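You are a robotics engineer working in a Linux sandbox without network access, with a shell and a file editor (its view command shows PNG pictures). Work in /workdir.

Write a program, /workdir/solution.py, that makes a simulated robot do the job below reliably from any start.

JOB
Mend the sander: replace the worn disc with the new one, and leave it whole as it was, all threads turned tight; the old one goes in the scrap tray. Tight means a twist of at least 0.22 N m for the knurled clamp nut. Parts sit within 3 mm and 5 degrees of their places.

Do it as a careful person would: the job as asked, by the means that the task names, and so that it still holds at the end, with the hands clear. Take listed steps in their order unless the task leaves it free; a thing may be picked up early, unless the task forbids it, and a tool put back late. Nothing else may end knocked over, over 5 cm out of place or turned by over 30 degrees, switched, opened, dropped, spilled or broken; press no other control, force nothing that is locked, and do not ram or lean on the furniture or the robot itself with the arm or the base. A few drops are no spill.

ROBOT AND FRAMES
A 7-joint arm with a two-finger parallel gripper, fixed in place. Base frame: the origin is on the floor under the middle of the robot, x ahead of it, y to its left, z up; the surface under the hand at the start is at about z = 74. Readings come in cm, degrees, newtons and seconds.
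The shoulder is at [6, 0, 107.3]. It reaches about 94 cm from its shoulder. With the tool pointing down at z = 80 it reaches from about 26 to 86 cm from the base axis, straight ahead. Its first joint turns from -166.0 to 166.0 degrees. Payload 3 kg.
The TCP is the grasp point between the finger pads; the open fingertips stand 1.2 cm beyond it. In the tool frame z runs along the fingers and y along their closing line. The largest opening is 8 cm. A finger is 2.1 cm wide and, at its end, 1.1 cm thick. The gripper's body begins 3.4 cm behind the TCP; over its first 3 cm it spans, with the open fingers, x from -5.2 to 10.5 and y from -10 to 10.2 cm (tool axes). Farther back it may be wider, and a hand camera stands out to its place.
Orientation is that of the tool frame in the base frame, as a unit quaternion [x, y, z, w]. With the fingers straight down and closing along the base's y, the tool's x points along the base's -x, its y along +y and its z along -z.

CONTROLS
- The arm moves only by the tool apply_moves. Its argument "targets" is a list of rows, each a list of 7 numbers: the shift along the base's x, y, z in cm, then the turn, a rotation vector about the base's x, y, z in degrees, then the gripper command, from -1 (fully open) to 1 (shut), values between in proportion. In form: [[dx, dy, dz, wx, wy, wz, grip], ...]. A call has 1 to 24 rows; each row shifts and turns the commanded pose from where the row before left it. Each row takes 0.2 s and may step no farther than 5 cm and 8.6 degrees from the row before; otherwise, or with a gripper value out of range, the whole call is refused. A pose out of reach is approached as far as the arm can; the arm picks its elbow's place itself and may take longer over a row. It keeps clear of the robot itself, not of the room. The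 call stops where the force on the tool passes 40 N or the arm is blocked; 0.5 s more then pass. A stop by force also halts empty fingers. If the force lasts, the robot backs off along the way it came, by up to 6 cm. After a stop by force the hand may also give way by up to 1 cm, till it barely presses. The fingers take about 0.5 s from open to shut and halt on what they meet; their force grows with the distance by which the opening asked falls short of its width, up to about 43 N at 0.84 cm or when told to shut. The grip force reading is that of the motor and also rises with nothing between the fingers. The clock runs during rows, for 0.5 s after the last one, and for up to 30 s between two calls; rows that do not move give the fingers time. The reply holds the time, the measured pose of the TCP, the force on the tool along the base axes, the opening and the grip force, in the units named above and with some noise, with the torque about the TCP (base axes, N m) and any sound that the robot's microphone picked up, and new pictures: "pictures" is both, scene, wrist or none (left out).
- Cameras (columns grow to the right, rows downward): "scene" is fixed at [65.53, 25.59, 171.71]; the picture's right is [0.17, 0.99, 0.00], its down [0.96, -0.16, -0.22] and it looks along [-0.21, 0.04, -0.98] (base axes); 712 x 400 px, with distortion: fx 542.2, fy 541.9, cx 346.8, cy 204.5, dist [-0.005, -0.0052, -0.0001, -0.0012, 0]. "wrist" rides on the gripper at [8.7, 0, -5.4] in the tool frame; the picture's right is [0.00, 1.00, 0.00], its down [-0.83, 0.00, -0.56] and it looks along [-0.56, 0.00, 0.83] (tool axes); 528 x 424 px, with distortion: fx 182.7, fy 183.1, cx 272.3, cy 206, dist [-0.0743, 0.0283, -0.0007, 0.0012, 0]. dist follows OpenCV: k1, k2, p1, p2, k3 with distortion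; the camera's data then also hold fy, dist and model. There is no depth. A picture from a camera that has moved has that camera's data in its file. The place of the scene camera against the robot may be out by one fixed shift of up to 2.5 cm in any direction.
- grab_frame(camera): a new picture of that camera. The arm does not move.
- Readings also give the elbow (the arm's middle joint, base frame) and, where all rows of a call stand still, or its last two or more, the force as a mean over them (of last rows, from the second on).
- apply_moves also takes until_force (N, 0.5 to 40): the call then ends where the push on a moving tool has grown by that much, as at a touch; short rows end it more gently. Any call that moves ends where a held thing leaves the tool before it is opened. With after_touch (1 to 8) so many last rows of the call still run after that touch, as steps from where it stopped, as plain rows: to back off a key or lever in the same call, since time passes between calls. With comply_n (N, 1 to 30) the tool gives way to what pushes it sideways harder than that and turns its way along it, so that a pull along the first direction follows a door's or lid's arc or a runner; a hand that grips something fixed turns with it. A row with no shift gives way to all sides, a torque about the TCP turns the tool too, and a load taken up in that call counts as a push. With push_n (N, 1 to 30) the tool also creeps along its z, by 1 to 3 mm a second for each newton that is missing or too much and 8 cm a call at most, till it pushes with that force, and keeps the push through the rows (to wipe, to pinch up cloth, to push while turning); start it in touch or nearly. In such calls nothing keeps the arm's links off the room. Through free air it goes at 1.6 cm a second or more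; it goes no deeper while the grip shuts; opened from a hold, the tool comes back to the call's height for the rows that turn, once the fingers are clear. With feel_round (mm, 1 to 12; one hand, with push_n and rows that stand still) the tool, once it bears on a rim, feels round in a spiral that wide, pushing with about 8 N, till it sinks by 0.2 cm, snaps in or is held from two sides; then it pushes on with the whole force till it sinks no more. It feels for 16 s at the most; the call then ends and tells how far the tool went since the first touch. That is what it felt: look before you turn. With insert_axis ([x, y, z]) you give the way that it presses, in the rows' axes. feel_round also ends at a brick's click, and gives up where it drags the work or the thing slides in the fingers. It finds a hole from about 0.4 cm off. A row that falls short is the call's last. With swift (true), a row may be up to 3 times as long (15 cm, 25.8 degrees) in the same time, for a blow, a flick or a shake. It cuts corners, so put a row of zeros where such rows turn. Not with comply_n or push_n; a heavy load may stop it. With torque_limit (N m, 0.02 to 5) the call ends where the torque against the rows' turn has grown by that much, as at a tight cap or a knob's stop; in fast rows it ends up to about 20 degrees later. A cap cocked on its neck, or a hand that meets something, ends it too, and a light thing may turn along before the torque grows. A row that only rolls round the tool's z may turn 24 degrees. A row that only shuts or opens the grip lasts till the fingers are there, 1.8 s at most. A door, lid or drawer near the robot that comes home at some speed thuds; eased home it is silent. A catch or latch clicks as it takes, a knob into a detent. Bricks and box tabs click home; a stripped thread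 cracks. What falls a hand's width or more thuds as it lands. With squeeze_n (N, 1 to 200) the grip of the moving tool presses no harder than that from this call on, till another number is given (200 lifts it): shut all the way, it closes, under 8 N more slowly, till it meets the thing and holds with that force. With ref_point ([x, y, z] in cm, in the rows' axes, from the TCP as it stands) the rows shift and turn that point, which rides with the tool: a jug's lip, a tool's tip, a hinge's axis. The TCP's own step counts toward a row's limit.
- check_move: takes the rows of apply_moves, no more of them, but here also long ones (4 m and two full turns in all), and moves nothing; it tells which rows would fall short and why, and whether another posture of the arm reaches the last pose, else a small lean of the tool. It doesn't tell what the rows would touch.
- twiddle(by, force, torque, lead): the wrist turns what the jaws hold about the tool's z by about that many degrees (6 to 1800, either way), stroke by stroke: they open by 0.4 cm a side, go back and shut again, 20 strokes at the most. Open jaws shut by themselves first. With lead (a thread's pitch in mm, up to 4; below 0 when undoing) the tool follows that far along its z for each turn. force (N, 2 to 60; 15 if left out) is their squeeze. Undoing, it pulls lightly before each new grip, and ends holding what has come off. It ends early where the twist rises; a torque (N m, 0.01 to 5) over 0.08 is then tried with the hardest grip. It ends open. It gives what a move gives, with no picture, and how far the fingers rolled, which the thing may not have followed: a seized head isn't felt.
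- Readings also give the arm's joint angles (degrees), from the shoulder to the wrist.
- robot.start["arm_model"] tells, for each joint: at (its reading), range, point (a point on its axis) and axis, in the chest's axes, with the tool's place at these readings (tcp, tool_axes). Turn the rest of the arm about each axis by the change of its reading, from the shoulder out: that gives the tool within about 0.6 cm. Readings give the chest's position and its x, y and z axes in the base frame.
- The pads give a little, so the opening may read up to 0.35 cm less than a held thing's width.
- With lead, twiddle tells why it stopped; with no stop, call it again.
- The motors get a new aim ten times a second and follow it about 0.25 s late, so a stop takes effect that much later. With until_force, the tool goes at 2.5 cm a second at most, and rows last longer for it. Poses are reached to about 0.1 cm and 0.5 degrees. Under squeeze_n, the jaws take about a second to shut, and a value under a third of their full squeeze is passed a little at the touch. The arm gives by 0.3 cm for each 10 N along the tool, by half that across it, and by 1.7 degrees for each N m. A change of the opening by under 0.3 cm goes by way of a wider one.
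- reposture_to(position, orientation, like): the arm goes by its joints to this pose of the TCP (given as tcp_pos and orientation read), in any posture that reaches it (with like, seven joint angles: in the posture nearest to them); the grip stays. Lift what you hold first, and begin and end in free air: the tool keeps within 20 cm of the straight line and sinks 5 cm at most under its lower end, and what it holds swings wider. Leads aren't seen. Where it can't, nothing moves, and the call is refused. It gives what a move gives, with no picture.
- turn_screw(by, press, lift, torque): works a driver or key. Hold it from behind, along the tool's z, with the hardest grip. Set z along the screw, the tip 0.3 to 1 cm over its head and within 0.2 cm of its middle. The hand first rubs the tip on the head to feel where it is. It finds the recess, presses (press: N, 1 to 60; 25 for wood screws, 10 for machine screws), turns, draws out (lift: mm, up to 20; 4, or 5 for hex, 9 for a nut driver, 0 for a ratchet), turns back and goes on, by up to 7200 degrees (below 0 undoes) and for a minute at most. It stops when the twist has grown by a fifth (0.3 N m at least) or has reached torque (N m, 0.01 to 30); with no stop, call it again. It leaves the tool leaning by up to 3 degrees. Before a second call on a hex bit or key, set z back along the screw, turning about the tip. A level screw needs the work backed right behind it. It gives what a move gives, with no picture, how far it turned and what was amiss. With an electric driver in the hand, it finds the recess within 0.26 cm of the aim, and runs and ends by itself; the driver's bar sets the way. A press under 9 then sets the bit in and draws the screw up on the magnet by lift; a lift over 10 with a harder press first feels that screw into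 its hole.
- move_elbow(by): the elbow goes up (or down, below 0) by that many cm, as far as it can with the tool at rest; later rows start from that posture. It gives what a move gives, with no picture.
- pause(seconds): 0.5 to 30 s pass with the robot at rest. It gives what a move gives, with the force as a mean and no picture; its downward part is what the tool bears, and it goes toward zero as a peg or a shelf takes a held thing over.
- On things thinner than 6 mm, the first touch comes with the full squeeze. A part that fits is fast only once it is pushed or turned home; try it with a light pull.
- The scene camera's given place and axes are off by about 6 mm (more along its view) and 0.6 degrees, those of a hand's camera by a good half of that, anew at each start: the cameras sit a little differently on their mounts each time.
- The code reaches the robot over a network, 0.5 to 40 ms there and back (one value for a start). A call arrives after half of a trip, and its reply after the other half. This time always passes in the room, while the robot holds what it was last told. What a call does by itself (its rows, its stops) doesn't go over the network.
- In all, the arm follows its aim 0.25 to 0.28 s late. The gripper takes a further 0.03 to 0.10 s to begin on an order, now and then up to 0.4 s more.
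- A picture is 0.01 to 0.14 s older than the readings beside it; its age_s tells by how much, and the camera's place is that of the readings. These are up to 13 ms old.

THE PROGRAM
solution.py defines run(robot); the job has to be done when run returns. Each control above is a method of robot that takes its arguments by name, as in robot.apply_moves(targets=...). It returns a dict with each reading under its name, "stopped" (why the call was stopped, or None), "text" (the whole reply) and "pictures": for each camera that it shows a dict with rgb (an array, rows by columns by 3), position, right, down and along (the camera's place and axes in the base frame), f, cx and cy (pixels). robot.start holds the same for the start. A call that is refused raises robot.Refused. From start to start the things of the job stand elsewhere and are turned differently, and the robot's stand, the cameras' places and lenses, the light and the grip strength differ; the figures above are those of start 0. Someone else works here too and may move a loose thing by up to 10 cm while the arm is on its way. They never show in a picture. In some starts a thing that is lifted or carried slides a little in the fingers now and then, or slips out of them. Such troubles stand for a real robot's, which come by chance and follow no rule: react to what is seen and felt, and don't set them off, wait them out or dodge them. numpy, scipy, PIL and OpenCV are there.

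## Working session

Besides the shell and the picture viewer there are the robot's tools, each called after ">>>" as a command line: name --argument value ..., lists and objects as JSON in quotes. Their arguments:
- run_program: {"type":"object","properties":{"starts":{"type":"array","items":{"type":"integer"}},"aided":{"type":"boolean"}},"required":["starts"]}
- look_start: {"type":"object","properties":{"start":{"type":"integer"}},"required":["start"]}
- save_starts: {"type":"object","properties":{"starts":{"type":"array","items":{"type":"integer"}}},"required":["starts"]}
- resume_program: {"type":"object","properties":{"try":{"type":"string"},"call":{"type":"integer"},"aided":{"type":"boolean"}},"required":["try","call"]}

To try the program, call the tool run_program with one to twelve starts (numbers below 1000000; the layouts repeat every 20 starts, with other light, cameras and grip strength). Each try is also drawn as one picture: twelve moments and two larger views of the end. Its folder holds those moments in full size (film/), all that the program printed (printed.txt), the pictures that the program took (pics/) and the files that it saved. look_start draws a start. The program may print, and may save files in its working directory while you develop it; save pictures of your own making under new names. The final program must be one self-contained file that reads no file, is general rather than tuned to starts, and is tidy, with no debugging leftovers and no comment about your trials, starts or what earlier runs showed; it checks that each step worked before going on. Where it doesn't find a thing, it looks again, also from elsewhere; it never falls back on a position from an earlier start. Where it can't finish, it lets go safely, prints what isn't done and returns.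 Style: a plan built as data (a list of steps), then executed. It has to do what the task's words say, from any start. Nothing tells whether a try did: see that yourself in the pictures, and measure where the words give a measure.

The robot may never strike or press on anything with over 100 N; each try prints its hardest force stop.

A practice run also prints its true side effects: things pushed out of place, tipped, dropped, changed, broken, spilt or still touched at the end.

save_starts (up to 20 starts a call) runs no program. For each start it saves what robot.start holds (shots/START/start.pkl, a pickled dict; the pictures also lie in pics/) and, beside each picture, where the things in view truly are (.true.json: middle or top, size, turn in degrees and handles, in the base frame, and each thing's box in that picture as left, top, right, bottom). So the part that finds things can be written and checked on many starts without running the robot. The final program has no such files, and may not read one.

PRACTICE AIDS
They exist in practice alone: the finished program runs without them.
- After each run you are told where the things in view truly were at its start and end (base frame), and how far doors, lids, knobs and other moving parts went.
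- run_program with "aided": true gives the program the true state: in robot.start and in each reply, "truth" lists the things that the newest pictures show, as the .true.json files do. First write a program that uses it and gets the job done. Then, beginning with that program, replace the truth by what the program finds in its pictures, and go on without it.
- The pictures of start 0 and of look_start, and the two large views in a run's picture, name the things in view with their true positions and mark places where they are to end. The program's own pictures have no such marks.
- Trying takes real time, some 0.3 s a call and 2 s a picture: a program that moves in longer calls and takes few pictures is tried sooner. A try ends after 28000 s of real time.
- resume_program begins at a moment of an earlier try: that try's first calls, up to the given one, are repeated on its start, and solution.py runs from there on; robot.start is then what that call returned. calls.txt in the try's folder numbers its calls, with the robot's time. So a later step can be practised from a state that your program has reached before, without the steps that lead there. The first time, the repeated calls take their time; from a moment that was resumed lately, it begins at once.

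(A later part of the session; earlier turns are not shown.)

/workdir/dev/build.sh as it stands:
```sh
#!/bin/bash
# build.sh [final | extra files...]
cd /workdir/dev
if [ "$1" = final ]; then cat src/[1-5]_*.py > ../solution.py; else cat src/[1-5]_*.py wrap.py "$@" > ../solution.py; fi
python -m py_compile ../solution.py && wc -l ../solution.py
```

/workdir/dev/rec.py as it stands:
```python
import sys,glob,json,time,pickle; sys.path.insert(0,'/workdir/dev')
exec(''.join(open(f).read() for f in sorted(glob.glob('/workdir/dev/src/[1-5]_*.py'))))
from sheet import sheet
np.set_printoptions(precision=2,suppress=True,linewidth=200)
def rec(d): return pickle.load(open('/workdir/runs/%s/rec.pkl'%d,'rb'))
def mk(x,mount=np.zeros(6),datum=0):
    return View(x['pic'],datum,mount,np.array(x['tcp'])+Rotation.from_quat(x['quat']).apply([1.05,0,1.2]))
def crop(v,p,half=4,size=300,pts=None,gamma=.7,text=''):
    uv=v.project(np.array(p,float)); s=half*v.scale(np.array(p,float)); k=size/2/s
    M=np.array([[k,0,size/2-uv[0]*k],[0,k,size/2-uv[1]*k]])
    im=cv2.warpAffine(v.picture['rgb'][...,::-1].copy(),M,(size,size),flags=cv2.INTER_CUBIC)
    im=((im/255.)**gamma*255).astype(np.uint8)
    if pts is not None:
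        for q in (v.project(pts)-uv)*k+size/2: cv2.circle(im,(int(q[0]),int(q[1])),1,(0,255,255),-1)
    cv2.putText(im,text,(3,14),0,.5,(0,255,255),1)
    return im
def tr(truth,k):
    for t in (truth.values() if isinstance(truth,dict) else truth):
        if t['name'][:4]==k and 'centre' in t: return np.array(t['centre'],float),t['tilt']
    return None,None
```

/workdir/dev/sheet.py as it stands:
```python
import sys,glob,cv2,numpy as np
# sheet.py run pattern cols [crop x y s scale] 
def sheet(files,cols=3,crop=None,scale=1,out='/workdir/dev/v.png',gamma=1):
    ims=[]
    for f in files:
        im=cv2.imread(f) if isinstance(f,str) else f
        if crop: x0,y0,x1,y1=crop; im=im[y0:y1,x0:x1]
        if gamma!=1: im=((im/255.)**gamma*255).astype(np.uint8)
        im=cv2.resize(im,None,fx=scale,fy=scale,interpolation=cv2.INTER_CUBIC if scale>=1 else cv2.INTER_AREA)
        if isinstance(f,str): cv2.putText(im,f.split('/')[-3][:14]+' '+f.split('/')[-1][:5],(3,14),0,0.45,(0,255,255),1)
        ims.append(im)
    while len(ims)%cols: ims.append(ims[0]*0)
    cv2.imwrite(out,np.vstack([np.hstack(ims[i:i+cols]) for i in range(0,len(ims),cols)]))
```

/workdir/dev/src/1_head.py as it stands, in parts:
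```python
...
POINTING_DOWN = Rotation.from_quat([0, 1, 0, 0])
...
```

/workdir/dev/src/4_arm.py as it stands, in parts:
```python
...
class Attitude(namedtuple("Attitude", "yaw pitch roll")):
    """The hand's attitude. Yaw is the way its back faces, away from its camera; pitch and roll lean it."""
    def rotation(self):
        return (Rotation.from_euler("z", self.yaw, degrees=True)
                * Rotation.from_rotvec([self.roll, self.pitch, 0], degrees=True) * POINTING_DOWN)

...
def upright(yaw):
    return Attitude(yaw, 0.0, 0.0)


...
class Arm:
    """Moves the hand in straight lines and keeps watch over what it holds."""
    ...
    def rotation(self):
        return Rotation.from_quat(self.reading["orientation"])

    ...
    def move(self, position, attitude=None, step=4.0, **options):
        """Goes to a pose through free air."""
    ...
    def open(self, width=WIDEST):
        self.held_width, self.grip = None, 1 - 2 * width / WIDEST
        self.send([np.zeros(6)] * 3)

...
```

>>> run_program --starts '[36,38,45,49,51,52]' --aided true

```text
start 36: the program ran to its end; ended at 811 s after 470 calls; force stops 0; side effects: none; picture: runs/030_start36/film.png
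truly, at the start (base frame, cm): new disc middle [53.8, 50.9, 75.4], turned -175.0 degrees; knurled clamp nut middle [52.3, 32.5, 87.1], turned -45.0 degrees; worn disc middle [52.3, 32.5, 84.8], turned -45.0 degrees; scrap tray top [65.8, 17.7, 74.4], turned -45.0 degrees
truly, at the end (base frame, cm): new disc middle [68.0, 60.7, 75.4], turned -135.0 degrees; knurled clamp nut middle [66.3, 46.6, 74.9], turned -51.0 degrees; worn disc middle [65.7, 17.5, 75.8], turned -82.0 degrees; scrap tray top [65.8, 17.7, 74.4], turned -45.0 degrees; scrap tray middle [65.8, 17.7, 77.0], turned -45.0 degrees
While trying to fit the new disc: it slipped out of the fingers.
While trying to fit the new disc: the fingers did not close on it squarely.
While trying to fit the new disc: the fingers did not close on it squarely.
While trying to fit the new disc: the fingers did not close on it squarely.
While trying to fit the new disc: the fingers did not close on it squarely.
While trying to fit the new disc: the fingers did not close on it squarely.
While trying to fit the new disc: the new disc does not give way.
While trying to fit the new disc: the fingers did not close on it squarely.
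While trying to fit the new disc: the fingers did not close on it squarely.
While trying to fit the new disc: the arm fell short of its aim.
While trying to fit the new disc: the fingers did not close on it squarely.
While trying to fit the new disc: the arm fell short of its aim.
Not done: fit the new disc.

start 38: the program ran to its end; ended at 834 s after 478 calls; force stops 0; side effects: none; picture: runs/030_start38/film.png
truly, at the start (base frame, cm): new disc middle [48.1, 60.1, 75.4], turned 55.0 degrees; knurled clamp nut middle [55.9, 43.1, 87.1], turned -45.0 degrees; worn disc middle [55.9, 43.1, 84.8], turned -45.0 degrees; scrap tray top [69.3, 28.3, 74.4], turned -45.0 degrees; scrap tray middle [69.3, 28.3, 77.0], turned -45.0 degrees
truly, at the end (base frame, cm): new disc middle [60.8, 60.3, 75.4], turned 7.0 degrees; knurled clamp nut middle [43.9, 35.1, 74.9], turned 164.0 degrees; worn disc middle [69.5, 28.2, 75.8], turned -86.0 degrees; scrap tray top [69.3, 28.3, 74.4], turned -45.0 degrees; scrap tray middle [69.3, 28.3, 77.0], turned -45.0 degrees
While trying to fit the new disc: it slipped out of the fingers.
While trying to fit the new disc: the fingers did not close on it squarely.
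While trying to fit the new disc: the fingers did not close on it squarely.
While trying to fit the new disc: the new disc does not give way.
While trying to fit the new disc: the fingers did not close on it squarely.
While trying to fit the new disc: the fingers did not close on it squarely.
While trying to fit the new disc: the new disc does not give way.
While trying to fit the new disc: the fingers did not close on it squarely.
While trying to fit the new disc: the new disc does not give way.
While trying to fit the new disc: the new disc does not give way.
While trying to fit the new disc: the new disc does not give way.
While trying to fit the new disc: the fingers did not close on it squarely.
Not done: fit the new disc.

start 45: the program ran to its end; ended at 818 s after 455 calls; force stops 0; side effects: none; picture: runs/030_start45/film.png
truly, at the start (base frame, cm): new disc middle [41.2, 59.4, 75.4], turned -133.0 degrees; knurled clamp nut middle [52.3, 39.6, 87.1], turned -45.0 degrees; worn disc middle [52.3, 39.6, 84.8], turned -45.0 degrees; scrap tray top [65.8, 24.8, 74.4], turned -45.0 degrees; scrap tray middle [65.8, 24.8, 77.0], turned -45.0 degrees
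truly, at the end (base frame, cm): new disc middle [43.0, 53.9, 75.4], turned 118.0 degrees; knurled clamp nut middle [52.3, 55.6, 74.9], turned 11.0 degrees; worn disc middle [66.1, 24.3, 75.8], turned -85.0 degrees; scrap tray top [65.8, 24.8, 74.4], turned -45.0 degrees; scrap tray middle [65.8, 24.8, 77.0], turned -45.0 degrees
While trying to fit the new disc: it slipped out of the fingers.
While trying to fit the new disc: the fingers did not close on it squarely.
While trying to fit the new disc: the fingers did not close on it squarely.
While trying to fit the new disc: the fingers did not close on it squarely.
While trying to fit the new disc: the fingers did not close on it squarely.
While trying to fit the new disc: the fingers did not close on it squarely.
While trying to fit the new disc: the fingers did not close on it squarely.
While trying to fit the new disc: the fingers met something beside the new disc.
While trying to fit the new disc: the fingers met something beside the new disc.
While trying to fit the new disc: the fingers met something beside the new disc.
While trying to fit the new disc: the fingers met something beside the new disc.
While trying to fit the new disc: the fingers met something beside the new disc.
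Not done: fit the new disc.

start 49: the program ran to its end; ended at 880 s after 527 calls; force stops 0; side effects: none; picture: runs/030_start49/film.png
truly, at the start (base frame, cm): new disc middle [38.8, 53.9, 75.4], turned 169.0 degrees; knurled clamp nut middle [45.2, 39.6, 87.1], turned -45.0 degrees; worn disc middle [45.2, 39.6, 84.8], turned -45.0 degrees; scrap tray top [58.7, 24.8, 74.4], turned -45.0 degrees; scrap tray middle [58.7, 24.8, 77.0], turned -45.0 degrees
truly, at the end (base frame, cm): new disc middle [51.7, 54.6, 75.4], turned -104.0 degrees; knurled clamp nut middle [72.1, 52.0, 74.9], turned 1.0 degrees; worn disc middle [59.2, 24.5, 75.8], turned -92.0 degrees; scrap tray top [58.7, 24.8, 74.4], turned -45.0 degrees; scrap tray middle [58.7, 24.8, 77.0], turned -45.0 degrees
While trying to fit the new disc: it slipped out of the fingers.
While trying to fit the new disc: the fingers did not close on it squarely.
While trying to fit the new disc: the fingers did not close on it squarely.
While trying to fit the new disc: the fingers did not close on it squarely.
While trying to fit the new disc: the fingers did not close on it squarely.
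While trying to fit the new disc: the fingers did not close on it squarely.
While trying to fit the new disc: the fingers did not close on it squarely.
While trying to fit the new disc: the fingers did not close on it squarely.
While trying to fit the new disc: the fingers did not close on it squarely.
While trying to fit the new disc: the fingers did not close on it squarely.
While trying to fit the new disc: the fingers did not close on it squarely.
While trying to fit the new disc: the fingers did not close on it squarely.
Not done: fit the new disc.

start 51: the program ran to its end; ended at 357 s after 200 calls; force stops 0; side effects: none; picture: runs/030_start51/film.png
truly, at the start (base frame, cm): new disc middle [35.7, 51.8, 75.4], turned -40.0 degrees; knurled clamp nut middle [45.3, 32.5, 87.1], turned -45.0 degrees; worn disc middle [45.3, 32.5, 84.8], turned -45.0 degrees; scrap tray top [58.7, 17.7, 74.4], turned -45.0 degrees
truly, at the end (base frame, cm): new disc middle [35.7, 51.8, 75.4], turned -40.0 degrees; knurled clamp nut middle [51.4, 50.8, 74.9], turned -52.0 degrees; worn disc middle [44.3, 17.9, 75.4], turned 117.0 degrees; scrap tray top [61.4, 15.7, 74.4], turned -37.0 degrees; scrap tray middle [61.4, 15.7, 77.0], turned -37.0 degrees
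While trying to put the worn disc into the scrap tray: it slipped out of the fingers.
While trying to put the worn disc into the scrap tray: the arm fell short of its aim.
While trying to put the worn disc into the scrap tray: the arm fell short of its aim.
While trying to put the worn disc into the scrap tray: the arm fell short of its aim.
While trying to put the worn disc into the scrap tray: the arm fell short of its aim.
While trying to put the worn disc into the scrap tray: the arm fell short of its aim.
While trying to put the worn disc into the scrap tray: the arm fell short of its aim.
While trying to put the worn disc into the scrap tray: the arm fell short of its aim.
While trying to put the worn disc into the scrap tray: the arm fell short of its aim.
While trying to put the worn disc into the scrap tray: the arm fell short of its aim.
While trying to put the worn disc into the scrap tray: the arm fell short of its aim.
While trying to put the worn disc into the scrap tray: the arm fell short of its aim.
Not done: put the worn disc into the scrap tray; fit the new disc.

start 52: the program ran to its end; ended at 753 s after 421 calls; force stops 0; side effects: none; picture: runs/030_start52/film.png
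truly, at the start (base frame, cm): new disc middle [22.7, 42.0, 75.4], turned -105.0 degrees; knurled clamp nut middle [45.2, 32.5, 87.1], turned -45.0 degrees; worn disc middle [45.2, 32.5, 84.8], turned -45.0 degrees; scrap tray top [58.7, 17.7, 74.4], turned -45.0 degrees
truly, at the end (base frame, cm): new disc middle [45.3, 32.6, 84.8], turned -178.0 degrees; knurled clamp nut middle [57.3, 44.5, 74.9], turned -38.0 degrees; worn disc middle [59.3, 17.1, 75.8], turned -83.0 degrees; scrap tray top [59.6, 17.2, 74.4], turned -41.0 degrees; scrap tray middle [59.6, 17.2, 77.0], turned -41.0 degrees
While trying to fit the new disc: it slipped out of the fingers.
While trying to fit the new disc: it slipped out of the fingers.
While trying to fit the new disc: the fingers did not close on it squarely.
While trying to fit the new disc: the fingers did not close on it squarely.
While trying to fit the new disc: the fingers did not close on it squarely.
While trying to fit the new disc: the fingers did not close on it squarely.
While trying to fit the new disc: the fingers did not close on it squarely.
Done: the new disc is on, the nut is tight and the worn disc is in the scrap tray.
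```

```bash
cd /workdir; grep -E "peek|scoop|!!|^ *#" runs/030_start49/log.txt | sed -n '8,50p' | cut -c1-170; echo; grep -E "peek|scoop|!!|^ *#" runs/030_start52/log.txt | tail -42| cut -c1-170; echo; sed -n '30,60p' runs/030_start51/log.txt | cut -c1-200
```

```text
    #61 t 120.2 [45.26, 39.61, 88.11] w 3.26 F [0.6, 0.1, -0.4] T 0.02 stopped in row 3: the force on the tool changed by []
    #66 t 131.9 [45.24, 39.62, 88.19] w 3.24 F [-0.1, -0.2, 0.0] T 0.04 stopped in row 3: the force on the tool changed by []
    #71 t 143.6 [45.21, 39.62, 88.28] w 3.24 F [0.4, -0.5, 0.3] T 0.03 stopped in row 3: the force on the tool changed by []
    #76 t 155.3 [45.24, 39.62, 88.37] w 3.25 F [-0.1, 0.4, -1.0] T 0.05 stopped in row 3: the force on the tool changed by []
    #81 t 167.0 [45.21, 39.61, 88.5] w 3.23 F [0.0, -0.1, -0.1] T 0.02 stopped in row 3: the force on the tool changed by []
    #86 t 179.2 [45.17, 39.63, 88.57] w 3.24 F [-1.2, -0.5, 0.3] T -0.03 stopped in row 3: the force on the tool changed by []
  #96 t 209.8 [63.29, 49.61, 75.58] w 3.24 F [-0.1, -0.5, 0.6] T 0.01 stopped in row 24: the force on the tool changed b []
carry_to [45.26 39.6   0.  ] (-26.24,0.00,0.00) #139 t 290 !! it slipped out of the fingers
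pick_up new disc #143 t 300 !! the fingers did not close on it squarely
  scoop_up new disc #159 t 326 !! the fingers did not close on it squarely
    #163 t 341.6 [33.6, 56.69, 77.98] w 8.01 F [0.6, -0.5, -0.7] T 0.0 stopped in row 3: the force on the tool changed by []
    peek feel [33.6  56.69 77.96] w 8.01 TRUE [36.9, 55.2, 75.4] tilt 180
    peek feel [35.81 55.68 78.03] w 8.01 TRUE [37.4, 54.9, 75.4] tilt 180
    peek feel [38.43 54.65 82.47] w 8.01 TRUE [39.7, 53.7, 75.4] tilt 180
    peek open [38.43 54.66 82.46] w 5.99 TRUE [39.7, 53.7, 75.4] tilt 180
    peek open [38.43 54.66 82.46] w 3.99 TRUE [39.7, 53.7, 75.4] tilt 180
    peek open [38.43 54.66 82.46] w 2.48 TRUE [39.7, 53.7, 75.4] tilt 180
    peek shut [38.43 54.66 82.46] w 0.0 TRUE [39.7, 53.7, 75.4] tilt 180
  peek open [38.43 54.66 82.46] w 3.03 TRUE [39.7, 53.7, 75.4] tilt 180
  peek feel [36.85 55.3  84.93] w 3.03 TRUE [39.7, 53.7, 75.4] tilt 180
pick_up new disc #186 t 364 !! the fingers did not close on it squarely
  scoop_up new disc #194 t 377 !! the fingers did not close on it squarely
    #198 t 397.7 [37.64, 50.9, 77.98] w 8.0 F [0.4, 0.3, 0.9] T 0.01 stopped in row 24: the force on the tool changed b []
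    peek feel [37.64 50.9  77.96] w 8.0 TRUE [39.7, 53.7, 75.4] tilt 180
    peek feel [39.02 52.6  78.04] w 8.0 TRUE [40.0, 54.1, 75.4] tilt 180
    peek feel [40.86 55.08 82.63] w 8.0 TRUE [41.6, 56.6, 75.4] tilt 180
    peek open [40.87 55.08 82.51] w 6.01 TRUE [41.6, 56.6, 75.4] tilt 180
    peek open [40.87 55.08 82.51] w 4.02 TRUE [41.6, 56.6, 75.4] tilt 180
    peek open [40.87 55.08 82.51] w 2.51 TRUE [41.6, 56.6, 75.4] tilt 180
    peek shut [40.87 55.08 82.51] w 0.0 TRUE [41.6, 56.6, 75.4] tilt 180
  peek open [40.87 55.08 82.51] w 3.02 TRUE [41.6, 56.6, 75.4] tilt 180
  peek feel [39.88 53.65 84.9 ] w 3.02 TRUE [41.6, 56.6, 75.4] tilt 180
pick_up new disc #222 t 420 !! the fingers did not close on it squarely
  scoop_up new disc #230 t 432 !! the fingers did not close on it squarely
    #234 t 448.6 [38.05, 56.42, 77.98] w 7.99 F [0.4, -0.8, 0.9] T 0.02 stopped in row 2: the force on the tool changed by []
    peek feel [38.05 56.42 77.96] w 7.99 TRUE [41.6, 56.6, 75.4] tilt 180
    peek feel [40.29 56.58 78.05] w 7.99 TRUE [41.6, 56.6, 75.4] tilt 180
    peek feel [43.29 56.73 82.49] w 7.99 TRUE [44.4, 57.2, 75.4] tilt 180
    peek open [43.29 56.74 82.49] w 5.99 TRUE [44.4, 57.2, 75.4] tilt 180
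    peek open [43.29 56.74 82.5 ] w 4.01 TRUE [44.4, 57.2, 75.4] tilt 180
    peek open [43.29 56.74 82.5 ] w 2.49 TRUE [44.4, 57.2, 75.4] tilt 180
    peek shut [43.29 56.74 82.5 ] w 0.0 TRUE [44.4, 57.2, 75.4] tilt 180
  peek open [43.29 56.74 82.5 ] w 3.01 TRUE [44.4, 57.2, 75.4] tilt 180

    peek shut [38.29 19.46 82.57] w 0.01 TRUE [39.1, 18.8, 75.4] tilt 180
  peek open [38.29 19.46 82.57] w 3.01 TRUE [39.1, 18.8, 75.4] tilt 180
  peek feel [37.06 20.64 85.06] w 3.01 TRUE [39.1, 18.8, 75.4] tilt 180
pick_up new disc #285 t 530 !! the fingers did not close on it squarely
  scoop_up new disc #293 t 544 !! the fingers did not close on it squarely
    #297 t 562.6 [40.06, 15.31, 77.99] w 7.97 F [-0.8, 0.1, 1.2] T 0.02 stopped in row 24: the force on the tool changed b []
    peek feel [40.06 15.31 78.  ] w 7.97 TRUE [39.1, 18.8, 75.4] tilt 180
    peek feel [39.38 17.5  78.1 ] w 7.98 TRUE [39.0, 19.2, 75.4] tilt 180
    peek feel [38.69 20.32 82.6 ] w 7.98 TRUE [38.5, 21.1, 75.4] tilt 180
    peek open [38.69 20.32 82.6 ] w 6.0 TRUE [38.5, 21.1, 75.4] tilt 180
    peek open [38.69 20.32 82.6 ] w 3.99 TRUE [38.5, 21.1, 75.4] tilt 180
    peek open [38.69 20.32 82.6 ] w 2.51 TRUE [38.5, 21.1, 75.4] tilt 180
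    peek shut [38.69 20.32 82.6 ] w 0.02 TRUE [38.5, 21.1, 75.4] tilt 180
  peek open [38.69 20.32 82.6 ] w 2.98 TRUE [38.5, 21.1, 75.4] tilt 180
  peek feel [39.06 18.59 84.99] w 2.98 TRUE [38.5, 21.1, 75.4] tilt 180
pick_up new disc #321 t 586 !! the fingers did not close on it squarely
  scoop_up new disc #329 t 598 !! the fingers did not close on it squarely
    #334 t 616.7 [36.37, 24.0, 77.97] w 7.99 F [-0.7, -0.3, 0.7] T 0.04 stopped in row 2: the force on the tool changed by []
    peek feel [36.37 24.   77.98] w 7.99 TRUE [38.5, 21.1, 75.4] tilt 180
    peek feel [37.78 22.15 78.07] w 8.0 TRUE [38.8, 20.8, 75.4] tilt 180
    peek feel [39.43 19.93 82.55] w 8.0 TRUE [40.1, 19.3, 75.4] tilt 179
    peek open [39.43 19.93 82.56] w 5.99 TRUE [40.0, 19.3, 75.4] tilt 180
    peek open [39.43 19.93 82.56] w 4.0 TRUE [40.0, 19.3, 75.4] tilt 180
    peek open [39.43 19.93 82.56] w 2.5 TRUE [40.0, 19.3, 75.4] tilt 180
    peek shut [39.43 19.93 82.56] w 0.0 TRUE [40.0, 19.3, 75.4] tilt 180
  peek open [39.43 19.93 82.56] w 3.01 TRUE [40.0, 19.3, 75.4] tilt 180
  peek feel [38.25 21.27 84.97] w 3.01 TRUE [40.0, 19.3, 75.4] tilt 180
  scoop_up new disc #362 t 649
    #365 t 667.0 [36.6, 20.24, 77.99] w 8.01 F [0.8, 0.2, -0.4] T 0.01 stopped in row 24: the force on the tool changed b []
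    peek feel [36.6  20.24 78.  ] w 8.01 TRUE [40.0, 19.3, 75.4] tilt 180
    peek feel [38.83 19.55 78.19] w 8.01 TRUE [40.6, 19.2, 75.4] tilt 180
    peek feel [41.66 18.9  82.52] w 8.01 TRUE [42.8, 18.8, 76.6] tilt 145
    peek open [41.65 18.91 82.52] w 5.98 TRUE [43.2, 18.8, 77.0] tilt 139
    peek open [41.65 18.91 82.52] w 4.0 TRUE [43.6, 18.8, 77.4] tilt 133
    peek open [41.64 18.91 82.52] w 2.49 TRUE [43.9, 18.8, 77.7] tilt 128
    peek shut [41.64 18.91 82.51] w 1.24 TRUE [44.1, 18.7, 77.9] tilt 126
    peek feel [39.98 19.34 84.9 ] w 1.24 TRUE [42.4, 19.1, 80.2] tilt 126
  #387 t 698.1 [56.81, 53.44, 84.25] w 1.2 F [0.3, -1.0, 0.6] T -0.01 stopped in row 20: the force on the tool changed b []
  peek feel [56.81 53.44 84.26] w 1.2 TRUE [54.6, 55.4, 79.1] tilt 67
  peek open [56.8  53.4  84.23] w 7.01 TRUE [56.8, 52.6, 75.4] tilt 0
  peek feel [57.69 52.66 87.1 ] w 7.01 TRUE [56.8, 52.6, 75.4] tilt 0
#415 t 747.8 [45.31, 32.54, 86.18] w 4.28 F [-0.4, 0.3, 0.7] T 0.01 stopped in row 8: the force on the tool changed by []

pick_up worn disc #101 t 224
  best_grasp worn disc #101 t 224 -> ([45.26 32.53 86.15],(84.64,0.00,0),7.00,4.40,0.00)
  confirm . . #103 t 228 -> Pose([45.19 32.4  83.4 ] tilt 0 az 0) centre [45.19 32.4  84.8 ] TRUE [45.3, 32.5, 84.8] tilt 0
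  confirm . . #105 t 229 -> Pose([45.23 32.4  83.4 ] tilt 0 az 0) centre [45.23 32.4  84.8 ] TRUE [45.3, 32.5, 84.8] tilt 0
  take_load worn disc Pose([45.26 32.53 83.4 ] tilt 0 az 0) #110 t 236 w 4.24 f 39 TRUE [45.2, 32.5, 84.8] tilt 0
carry_to [58.95 17.6  74.  ] (44.64,0.00,0.00) #110 t 236 !! it slipped out of the fingers
  #113 t 241.7 [55.21, 21.65, 91.99] w 0.01 F [0.5, -0.3, 0.7] T 0.0 stopped in row 8: the held thing left the tool; th []
make_safe #113 t 242
locate worn disc #116 t 245
  search . . [55.21 21.65 92.  ] 18 #124 t 259 -> (0.75,Pose([46.16 20.76 76.94] tilt 169 az -49)) centre [46.34 20.56 75.56] TRUE [46.2, 20.4, 75.4] tilt 180
  search . . [46.24 20.68 76.37] 18 #132 t 273 -> (0.78,Pose([46.16 20.58 76.63] tilt 177 az -38)) centre [46.23 20.53 75.23] TRUE [46.2, 20.4, 75.4] tilt 180
  fit_tray 4 [58.95 17.6  74.  ] -> (array([59.25, 16.86, 74.  ]), np.float64(138.0))
pick_up worn disc #132 t 273
  scoop_up worn disc #132 t 273
    #136 t 290.6 [42.85, 19.15, 77.99] w 7.98 F [-0.6, 0.1, 0.6] T -0.01 stopped in row 24: the force on the tool changed b []
    peek feel [42.85 19.15 78.  ] w 7.98 TRUE [35.7, 51.8, 75.4] tilt 0
    peek feel [44.96 20.17 78.14] w 7.98 TRUE [35.7, 51.8, 75.4] tilt 0
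    peek feel [47.6  21.15 82.54] w 7.98 TRUE [35.7, 51.8, 75.4] tilt 0
    peek open [47.59 21.15 82.53] w 6.0 TRUE [35.7, 51.8, 75.4] tilt 0
    peek open [47.59 21.15 82.53] w 4.0 TRUE [35.7, 51.8, 75.4] tilt 0
    peek open [47.59 21.14 82.53] w 2.5 TRUE [35.7, 51.8, 75.4] tilt 0
    peek shut [47.31 21.08 82.62] w 1.29 TRUE [35.7, 51.8, 75.4] tilt 0
    take_load worn disc Pose([50.46 22.37 78.91] tilt 126 az -156) #150 t 303 w 1.29 f 39 TRUE [49.7, 22.8, 77.7] tilt 129
carry_to [59.25 16.86 74.  ] (48.05,0.00,22.00) #150 t 303 !! the arm fell short of its aim
  peek feel [46.09 20.49 85.04] w 1.22 TRUE [35.7, 51.8, 75.4] tilt 0
make_safe #156 t 310
  carry_to [59.25 16.86 74.  ] (48.05,0.00,22.00) #156 t 310 !! the arm fell short of its aim
  #160 t 320.9 [47.7, 18.29, 84.13] w 1.22 F [0.3, 0.9, 0.1] T -0.02 stopped in row 16: the force on the tool changed b []
  peek feel [47.7  18.29 84.14] w 1.22 TRUE [35.7, 51.8, 75.4] tilt 0
  peek open [47.7  18.29 84.14] w 3.01 TRUE [35.7, 51.8, 75.4] tilt 0
  peek feel [46.56 18.09 86.95] w 3.01 TRUE [35.7, 51.8, 75.4] tilt 0
```

```bash
cd /workdir; sed -n '60,75p' runs/030_start51/log.txt | cut -c1-200; grep -n -B6 "fell short" runs/030_start36/log.txt | cut -c1-170 | head -30; grep -n "does not give\|met something" -A4 runs/030_start38/log.txt runs/030_start45/log.txt | grep -E "#[0-9]+ t [0-9.]+ \[" | cut -c1-200 | head -20; cat > /tmp/a.py <<'E'
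exec(open('/workdir/dev/rec.py').read())
r=rec('030_start51')
for x in r['shots'][-12:]:
    t=Rotation.from_quat(x['quat'])*POINTING_DOWN.inv()
    yaw=2*np.degrees(np.arctan2(*t.as_quat()[2:])); print(x['n'],x['tcp'],round(yaw),(Rotation.from_euler('z',-yaw,degrees=True)*t).as_rotvec(degrees=True))
E
python /tmp/a.py
```

```text
  peek feel [46.56 18.09 86.95] w 3.01 TRUE [35.7, 51.8, 75.4] tilt 0
locate worn disc #167 t 327 !! the arm fell short of its aim
make_safe #169 t 330
locate worn disc #170 t 331 !! the arm fell short of its aim
make_safe #172 t 332
locate worn disc #173 t 334 !! the arm fell short of its aim
make_safe #175 t 335
locate worn disc #176 t 336 !! the arm fell short of its aim
make_safe #178 t 338
locate worn disc #179 t 339 !! the arm fell short of its aim
make_safe #181 t 340
locate worn disc #182 t 341 !! the arm fell short of its aim
make_safe #184 t 343
locate worn disc #185 t 344 !! the arm fell short of its aim
make_safe #187 t 345
locate worn disc #188 t 346 !! the arm fell short of its aim
170-    peek open [64.86 56.89 82.49] w 3.98 TRUE [65.5, 58.9, 75.4] tilt 180
171-    peek open [64.85 56.9  82.49] w 2.49 TRUE [65.5, 58.9, 75.4] tilt 180
172-    peek shut [64.85 56.9  82.49] w 0.0 TRUE [65.5, 58.9, 75.4] tilt 180
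173-make_safe #405 t 714
174-  peek open [64.85 56.9  82.49] w 2.98 TRUE [65.5, 58.9, 75.4] tilt 180
175-  peek feel [64.18 55.26 84.87] w 2.98 TRUE [65.5, 58.9, 75.4] tilt 180
176:pick_up new disc #411 t 721 !! the arm fell short of its aim
177-  locate new disc #411 t 721
178-    search . . [64.26 55.42 76.22] 18 #419 t 733 -> (0.90,Pose([65.55 58.91 76.62] tilt 176 az -135)) centre [65.49 58.85 75.22] TRUE [65.5, 58.9, 75.4] tilt 180
179-    fit_tray 4 [65.63 17.64 74.  ] -> None
180:  scoop_up new disc #419 t 733 !! the arm fell short of its aim
--
192-    peek open [66.65 59.97 82.55] w 4.01 TRUE [68.0, 60.7, 75.4] tilt 180
193-    peek open [66.65 59.97 82.55] w 2.5 TRUE [68.0, 60.7, 75.4] tilt 180
194-    peek shut [66.65 59.97 82.55] w 0.01 TRUE [68.0, 60.7, 75.4] tilt 180
195-make_safe #450 t 783
196-  peek open [66.65 59.97 82.55] w 3.01 TRUE [68.0, 60.7, 75.4] tilt 180
197-  peek feel [65.27 58.79 85.03] w 3.01 TRUE [68.0, 60.7, 75.4] tilt 180
198:pick_up new disc #456 t 789 !! the arm fell short of its aim
199-  locate new disc #456 t 789
200-    search . . [65.54 58.89 76.22] 18 #464 t 801 -> (0.89,Pose([67.96 60.72 76.58] tilt 176 az -139)) centre [67.89 60.65 75.19] TRUE [68.0, 60.7, 75.4] tilt 180
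201-    fit_tray 4 [65.63 17.64 74.  ] -> None
202:  scoop_up new disc #464 t 801 !! the arm fell short of its aim
runs/030_start38/log.txt-89-    #235 t 445.8 [44.7, 61.37, 77.94] w 7.96 F [0.1, 0.2, 0.9] T 0.01 stopped in row 2: the force on the tool changed by []
runs/030_start38/log.txt-91-    #239 t 449.7 [45.99, 61.01, 78.0] w 7.95 F [-0.7, -0.6, 0.6] T 0.04 stopped in row 5: the force on the tool changed by []
runs/030_start38/log.txt-133-    #326 t 589.9 [51.05, 59.55, 77.97] w 7.96 F [0.3, 0.5, 0.4] T -0.03 stopped in row 3: the force on the tool changed by []
runs/030_start38/log.txt-135-    #331 t 594.9 [52.4, 59.73, 77.99] w 7.96 F [0.0, 0.4, 0.2] T 0.0 stopped in row 6: the force on the tool changed by []
runs/030_start38/log.txt-161-    #382 t 683.6 [54.2, 59.76, 77.97] w 7.94 F [-0.6, 0.1, 0.7] T -0.01 stopped in row 24: the force on the tool changed b []
runs/030_start38/log.txt-163-    #389 t 690.5 [54.77, 59.83, 77.98] w 7.94 F [-0.4, -0.1, 0.5] T 0.01 stopped in row 4: the force on the tool changed by []
runs/030_start38/log.txt-173-    #408 t 728.5 [54.15, 59.62, 77.96] w 7.94 F [0.0, -1.0, 0.7] T -0.01 stopped in row 2: the force on the tool changed by []
runs/030_start38/log.txt-175-    #412 t 732.1 [55.01, 59.74, 78.02] w 7.95 F [0.1, -0.1, -0.1] T 0.04 stopped in row 4: the force on the tool changed by []
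runs/030_start38/log.txt-185-    #431 t 770.3 [54.25, 59.58, 77.94] w 7.94 F [-0.4, -0.8, 0.8] T 0.02 stopped in row 3: the force on the tool changed by []
runs/030_start38/log.txt-187-    #434 t 773.4 [56.26, 60.14, 77.99] w 7.94 F [0.1, -0.7, 0.7] T 0.02 stopped in row 7: the force on the tool changed by []
runs/030_start45/log.txt-153-    #371 t 662.3 [42.47, 50.3, 78.59] w 8.0 F [0.5, -1.3, 0.9] T -0.07 stopped in row 22: the force on the tool changed b []
runs/030_start45/log.txt-163-    #390 t 699.9 [42.49, 50.46, 78.58] w 8.0 F [0.4, -0.5, 0.8] T 0.0 stopped in row 23: the force on the tool changed b []
runs/030_start45/log.txt-173-    #409 t 737.1 [42.46, 50.45, 78.57] w 8.0 F [-1.4, -0.6, -0.2] T -0.01 stopped in row 22: the force on the tool changed b []
runs/030_start45/log.txt-183-    #428 t 774.6 [42.44, 50.41, 78.57] w 8.0 F [-0.1, -0.6, 0.9] T -0.06 stopped in row 23: the force on the tool changed b []
runs/030_start45/log.txt-193-    #447 t 811.6 [42.43, 50.44, 78.61] w 8.0 F [-0.5, -0.2, 1.1] T -0.06 stopped in row 22: the force on the tool changed b []
132 [44.58, 24.06, 92.96] -63 [0. 0. 0.]
137 [42.85, 19.15, 77.99] -248 [-36.06  -0.31   0.  ]
140 [44.96, 20.17, 78.13] -248 [-35.93   0.02   0.  ]
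142 [47.6, 21.15, 82.53] -248 [-35.93   0.02   0.  ]
144 [47.59, 21.15, 82.52] -248 [-35.93   0.02   0.  ]
146 [47.59, 21.15, 82.52] -248 [-35.93   0.02   0.  ]
148 [47.59, 21.14, 82.52] -248 [-35.93   0.02   0.  ]
150 [47.31, 21.08, 82.61] -247 [-35.67   0.66  -0.  ]
152 [46.09, 20.49, 85.03] -248 [-35.77  -0.01   0.  ]
161 [47.7, 18.29, 84.13] -264 [-21.57  -0.43   0.  ]
163 [47.7, 18.29, 84.13] -264 [-21.57  -0.43   0.  ]
165 [46.56, 18.09, 86.94] -264 [-21.57  -0.43   0.  ]
```

View /workdir/runs/030_start51/film.png

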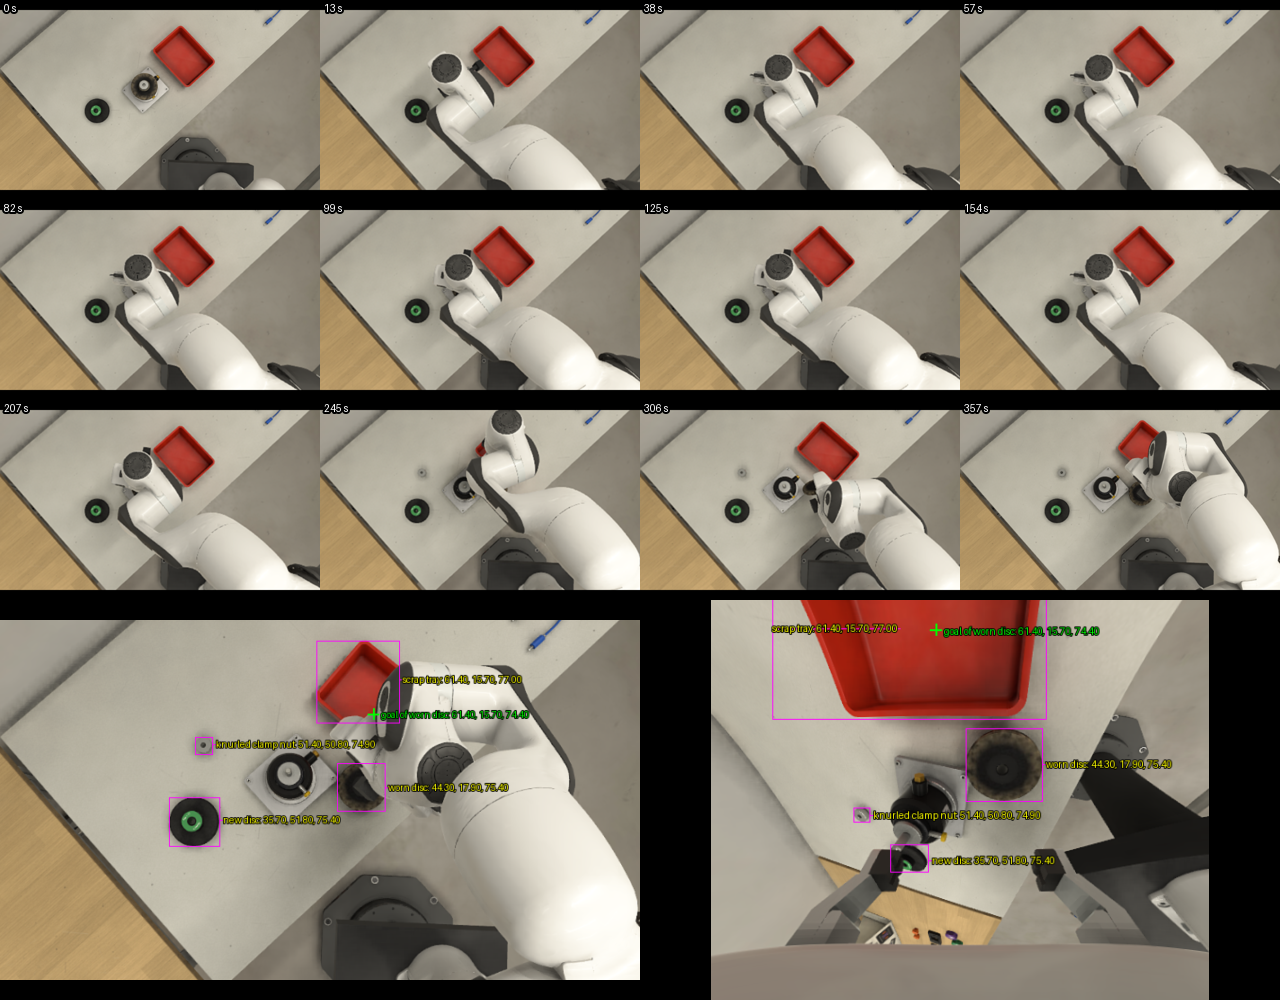

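```bash
cd /workdir; cat > dev/x8.py <<'E'
def _run(robot):
    arm=Arm(robot)
    print(robot.start['arm_model'])
    def go(p,a):
        try: arm.move(np.array(p,float),Attitude(*a),step=2.5)
        except Setback as e: print('!!',e,arm.reading['text'][:600])
        print(p,a,'->',arm.position,np.round(arm.attitude),arm.reading['joint angles'],arm.reading['elbow'])
    go((44.6,24,97),(-63,0,0))
    go((42.85,19.15,97),(112,0,-36))
    go((42.85,19.15,85),(112,0,-36))
    go((42.85,19.15,78.5),(112,0,-36))
    go((42.85,19.15,87),(112,0,-36))
    go((41.5,18.5,90),(112,0,-36))
    r=robot.check_move(targets=[[0,0,10,0,0,0,-1],[15,-3,0,0,0,-64,-1]]); print({k:v for k,v in r.items() if k!='pictures'})
    go((41.5,18.5,100),(112,0,-36))
    go((57,15,100),(48,0,22))
    go((47,18,93),(96,0,-21))
    go((47,18,93),(-63,0,0))
    r=robot.reposture_to(position=[45,20,108],orientation=list(upright(60).rotation().as_quat()),like=[27,0,0,120,0,60,-33]); print(r['text']); arm.reading=r
    go((47,18,93),(-63,0,0))
E
dev/build.sh x8.py
```

```text
1316 ../solution.py
```

>>> run_program --starts '[51]' --aided true

```text
start 51: the program ran to its end; ended at 34 s after 16 calls; force stops 0; side effects: none; picture: runs/031_start51/film.png
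truly, at the start (base frame, cm): new disc middle [35.7, 51.8, 75.4], turned -40.0 degrees; knurled clamp nut middle [45.3, 32.5, 87.1], turned -45.0 degrees; worn disc middle [45.3, 32.5, 84.8], turned -45.0 degrees; scrap tray top [58.7, 17.7, 74.4], turned -45.0 degrees
truly, at the end (base frame, cm): new disc middle [35.7, 51.8, 75.4], turned -40.0 degrees; knurled clamp nut middle [45.3, 32.5, 87.1], turned -45.0 degrees; worn disc middle [45.3, 32.5, 84.8], turned -45.0 degrees; scrap tray top [58.7, 17.7, 74.4], turned -45.0 degrees; scrap tray middle [58.7, 17.7, 77.0], turned -45.0 degrees
z': [83.4, 86.2]}, {'name': 'scrap tray', 'top': [58.7, 17.7, 74.4], 'size': [13.8, 18.8], 'yaw': -45.0}, {'name': 'scrap tray', 'centre': [58.7, 17.7, 77.0], 'size': [15.0, 20.0, 6.0], 'yaw': -45.0, 'tilt': 0, 'foot_top_z': [74.0, 80.0]}]}
(41.5, 18.5, 100) (112, 0, -36) -> [ 41.43  18.39 100.1 ] [112.   0. -36.] [-6.3, -17.9, 25.0, 146.6, -147.0, -15.9, 58.8] [3.87, 3.6, 139.77]
!! the arm fell short of its aim clock: 21.4
tcp_pos: [45.25, 17.56, 99.85]
orientation: [0.725, -0.661, 0.125, -0.147]
force: [-0.8, -0.8, 0.5]
ft_torque: [0.04, -0.02, 0.0]
grip_width: 8.0
grasp_force: 0.0
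joint angles: [-65.3, -15.0, 84.4, 128.1, -162.2, -32.6, 93.2]
elbow: [10.43, 9.89, 137.75]
out of reach, approached as far as the arm can: row 1 (row 1: joint 5, 6 at its end (1 is at the shoulder); short by 0.9 cm and 5.0 degrees)
joints allow a turn about the tool's z of: [30.0, -300.0]
chest position: [-0.0, -0.01, 107.31]
chest axes: [[1.0, 0.0, 0.0], [0.0, 1.0, 0.0001], [0.0, -0.0001, 1.0]]
(57, 15, 100) (48, 0, 22) -> [45.25 17.56 99.85] [ 95.  -1. -22.] [-65.3, -15.0, 84.4, 128.1, -162.2, -32.6, 93.2] [10.43, 9.89, 137.75]
(47, 18, 93) (96, 0, -21) -> [46.89 17.8  92.98] [ 96.   0. -21.] [-91.9, -21.5, 107.5, 129.2, -144.9, -27.5, 75.4] [14.35, 13.74, 135.83]
!! the arm fell short of its aim clock: 24.9
tcp_pos: [46.95, 17.87, 92.84]
orientation: [-0.585, 0.796, -0.126, 0.096]
force: [0.1, 0.4, -0.3]
ft_torque: [-0.02, 0.0, 0.02]
grip_width: 8.0
grasp_force: 0.1
joint angles: [-97.3, -24.9, 117.9, 122.1, -161.8, -32.8, 118.8]
elbow: [15.12, 15.6, 133.99]
out of reach, approached as far as the arm can: row 1 (row 1: joint 5, 6, 7 at its end (1 is at the shoulder); short by 0.1 cm and 6.0 degrees)
joints allow a turn about the tool's z of: [0.0, -330.0]
chest position: [-0.0, -0.0, 107.31]
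chest axes: [[1.0, 0.0, 0.0], [0.0, 1.0, 0.0], [0.0, 0.0, 1.0]]
(47, 18, 93) (-63, 0, 0) -> [46.95 17.87 92.84] [ 73.  -0. -18.] [-97.3, -24.9, 117.9, 122.1, -161.8, -32.8, 118.8] [15.12, 15.6, 133.99]
clock: 29.9
tcp_pos: [44.94, 19.99, 108.0]
orientation: [-0.5, 0.866, 0.002, -0.001]
force: [-0.6, 0.4, -0.4]
ft_torque: [0.01, -0.01, 0.01]
grip_width: 8.0
grasp_force: 0.0
joint angles: [26.5, -19.2, 0.5, 137.9, 0.4, 61.5, -33.1]
elbow: [3.44, -1.05, 140.07]
chest position: [-0.0, -0.0, 107.31]
chest axes: [[1.0, 0.0, 0.0], [0.0, 1.0, 0.0], [0.0, 0.0, 1.0]]
(47, 18, 93) (-63, 0, 0) -> [47.06 18.19 92.95] [-63.  -0.  -0.] [11.6, -3.4, 12.4, 146.1, 1.1, 37.4, 86.2] [11.68, 2.9, 139.23]
```

```bash
cd /workdir; cut -c1-1500 runs/031_start51/printed.txt | head -12
```

```text
{'at': [66.4, -16.92, 18.24, 130.48, 5.73, 65.74, 81.54], 'range': [[-164.0, 164.0], [-99.0, 99.0], [-164.0, 164.0], [6.0, 174.0], [-164.0, 164.0], [-33.0, 179.0], [-209.0, 119.0]], 'point': [[6.0, 0.0, 0.0], [6.0, 0.0, 0.0], [2.32, -8.43, 30.23], [2.95, -0.52, 32.51], [7.79, 37.56, 24.22], [7.79, 37.56, 24.22], [9.09, 46.27, 13.52]], 'axis': [[0.0, 0.0, 1.0], [-0.9164, 0.4004, 0.0], [-0.1165, -0.2667, 0.9567], [-0.9902, 0.1059, -0.0911], [0.1342, 0.9018, -0.4109], [-0.9891, 0.1472, 0.0], [0.0, 0.0, -1.0]], 'slides': [False, False, False, False, False, False, False], 'tcp': [9.09, 46.27, 3.52], 'tool_axes': [[-1.0, 0.0001, 0.0], [0.0001, 1.0, 0.0], [0.0, 0.0, -1.0]]}
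(44.6, 24, 97) (-63, 0, 0) -> [44.64 23.8  96.98] [-63.   0.  -0.] [35.1, -7.5, -3.5, 143.6, -0.4, 44.0, 94.9] [9.33, 1.67, 139.75]
(42.85, 19.15, 97) (112, 0, -36) -> [42.74 19.27 97.01] [112.  -0. -36.] [26.7, -14.8, -13.6, 158.7, -96.7, -2.2, -2.2] [6.48, -1.84, 139.99]
(42.85, 19.15, 85) (112, 0, -36) -> [42.59 19.26 84.84] [112.  -0. -36.] [16.5, 6.9, 8.9, 147.5, -164.2, 10.6, 76.6] [17.21, 4.56, 137.63]
(42.85, 19.15, 78.5) (112, 0, -36) -> [42.85 19.19 78.5 ] [112.  -0. -36.] [2.7, 19.1, 20.9, 146.3, -163.7, 21.1, 71.2] [23.54, 4.07, 134.75]
(42.85, 19.15, 87) (112, 0, -36) -> [42.95 19.04 87.15] [112.  -0. -36.] [1.1, 3.8, 22.8, 147.3, -161.2, 7.0, 72.0] [15.64, 3.34, 138.46]
(41.5, 18.5, 90) (112, 0, -36) -> [41.63 18.56 89.9 ] [112.   0. -36.] [1.5, -2.8, 23.4, 149.3, -163.6, 2.7, 76.5] [11.8, 3.28, 139.25]
{'stopped': None, 'text': 'every row is in reach', 'every row is in reach': '', 'truth': [{'name': 'new disc', 'centre': [35.7, 51.8, 75.4], 'size': [10.0, 10.0, 2.8], 'yaw': -40.0, 'tilt': 0, 'foot_top_z': [74.0, 76.8]}, {'name': 'knurled clamp nut', 'centre': [45.3, 32.5, 87.1], 'size': [3.4, 3.4, 1.8], 'yaw': -45.0, 'tilt': 0, 'foot_top_z': [86.2, 88.0]}, {'name': 'worn disc', 'centre': [45.3, 32.5, 84.8], 'size': [10.0, 10.0, 2.8], 'yaw': -45.0, 'tilt': 0, 'foot_top_z': [83.4, 86.2]}, {'name': 'scrap tray', 'top': [58.7, 17.7, 74.4], 'size': [13.8, 18.8], 'yaw': -45.0}, {'name': 'scrap tray', 'centre': [58.7, 17.7, 77.0], 'size': [15.0, 20.0, 6.0], 'yaw': -45.0, 'tilt': 0, 'foot_top_z': [74.0, 80.0]}]}
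(41.5, 18.5, 100) (112, 0, -36) -> [ 41.43  18.39 100.1 ] [112.   0. -36.] [-6.3, -17.9, 25.0, 146.6, -147.0, -15.9, 58.8] [3.87, 3.6, 139.77]
!! the arm fell short of its aim clock: 21.4
tcp_pos: [45.25, 17.56, 99.85]
orientation: [0.725, -0.661, 0.125, -0.147]
```

```bash
cd /workdir; cat > /tmp/a.py <<'E'
import numpy as np
def bend(r,z,lean):
    l=np.radians(lean); b=np.array([-np.sin(l),np.cos(l)]); side=np.array([-np.cos(l),-np.sin(l)])
    w=np.array([r,z-107.3])+20.7*b+8.8*side; d=np.linalg.norm(w); e=np.degrees(np.arctan2(w[1],w[0]))
    beta=np.degrees(np.arccos(np.clip((39.3**2+d*d-32.7**2)/(2*39.3*d),-1,1)))
    return 90-lean-(beta-e+12)
for r in range(30,90,5):
    print(r,[round(bend(r,z,0)) for z in(76,80,93)],[max([l for l in range(-40,70) if bend(r,z,l)>0],default=None) for z in (76,80,93)])
E
python /tmp/a.py
```

```text
30 [-5, 4, 38] [-3, 2, 27]
35 [1, 8, 36] [0, 5, 24]
40 [6, 13, 36] [3, 7, 24]
45 [11, 17, 37] [7, 10, 24]
50 [17, 21, 39] [10, 13, 25]
55 [22, 26, 42] [14, 16, 27]
60 [28, 31, 46] [17, 20, 29]
65 [34, 37, 50] [21, 23, 32]
70 [41, 44, 56] [25, 27, 35]
75 [49, 52, 63] [30, 31, 38]
80 [68, 67, 77] [35, 36, 42]
85 [70, 73, 83] [42, 42, 47]
```

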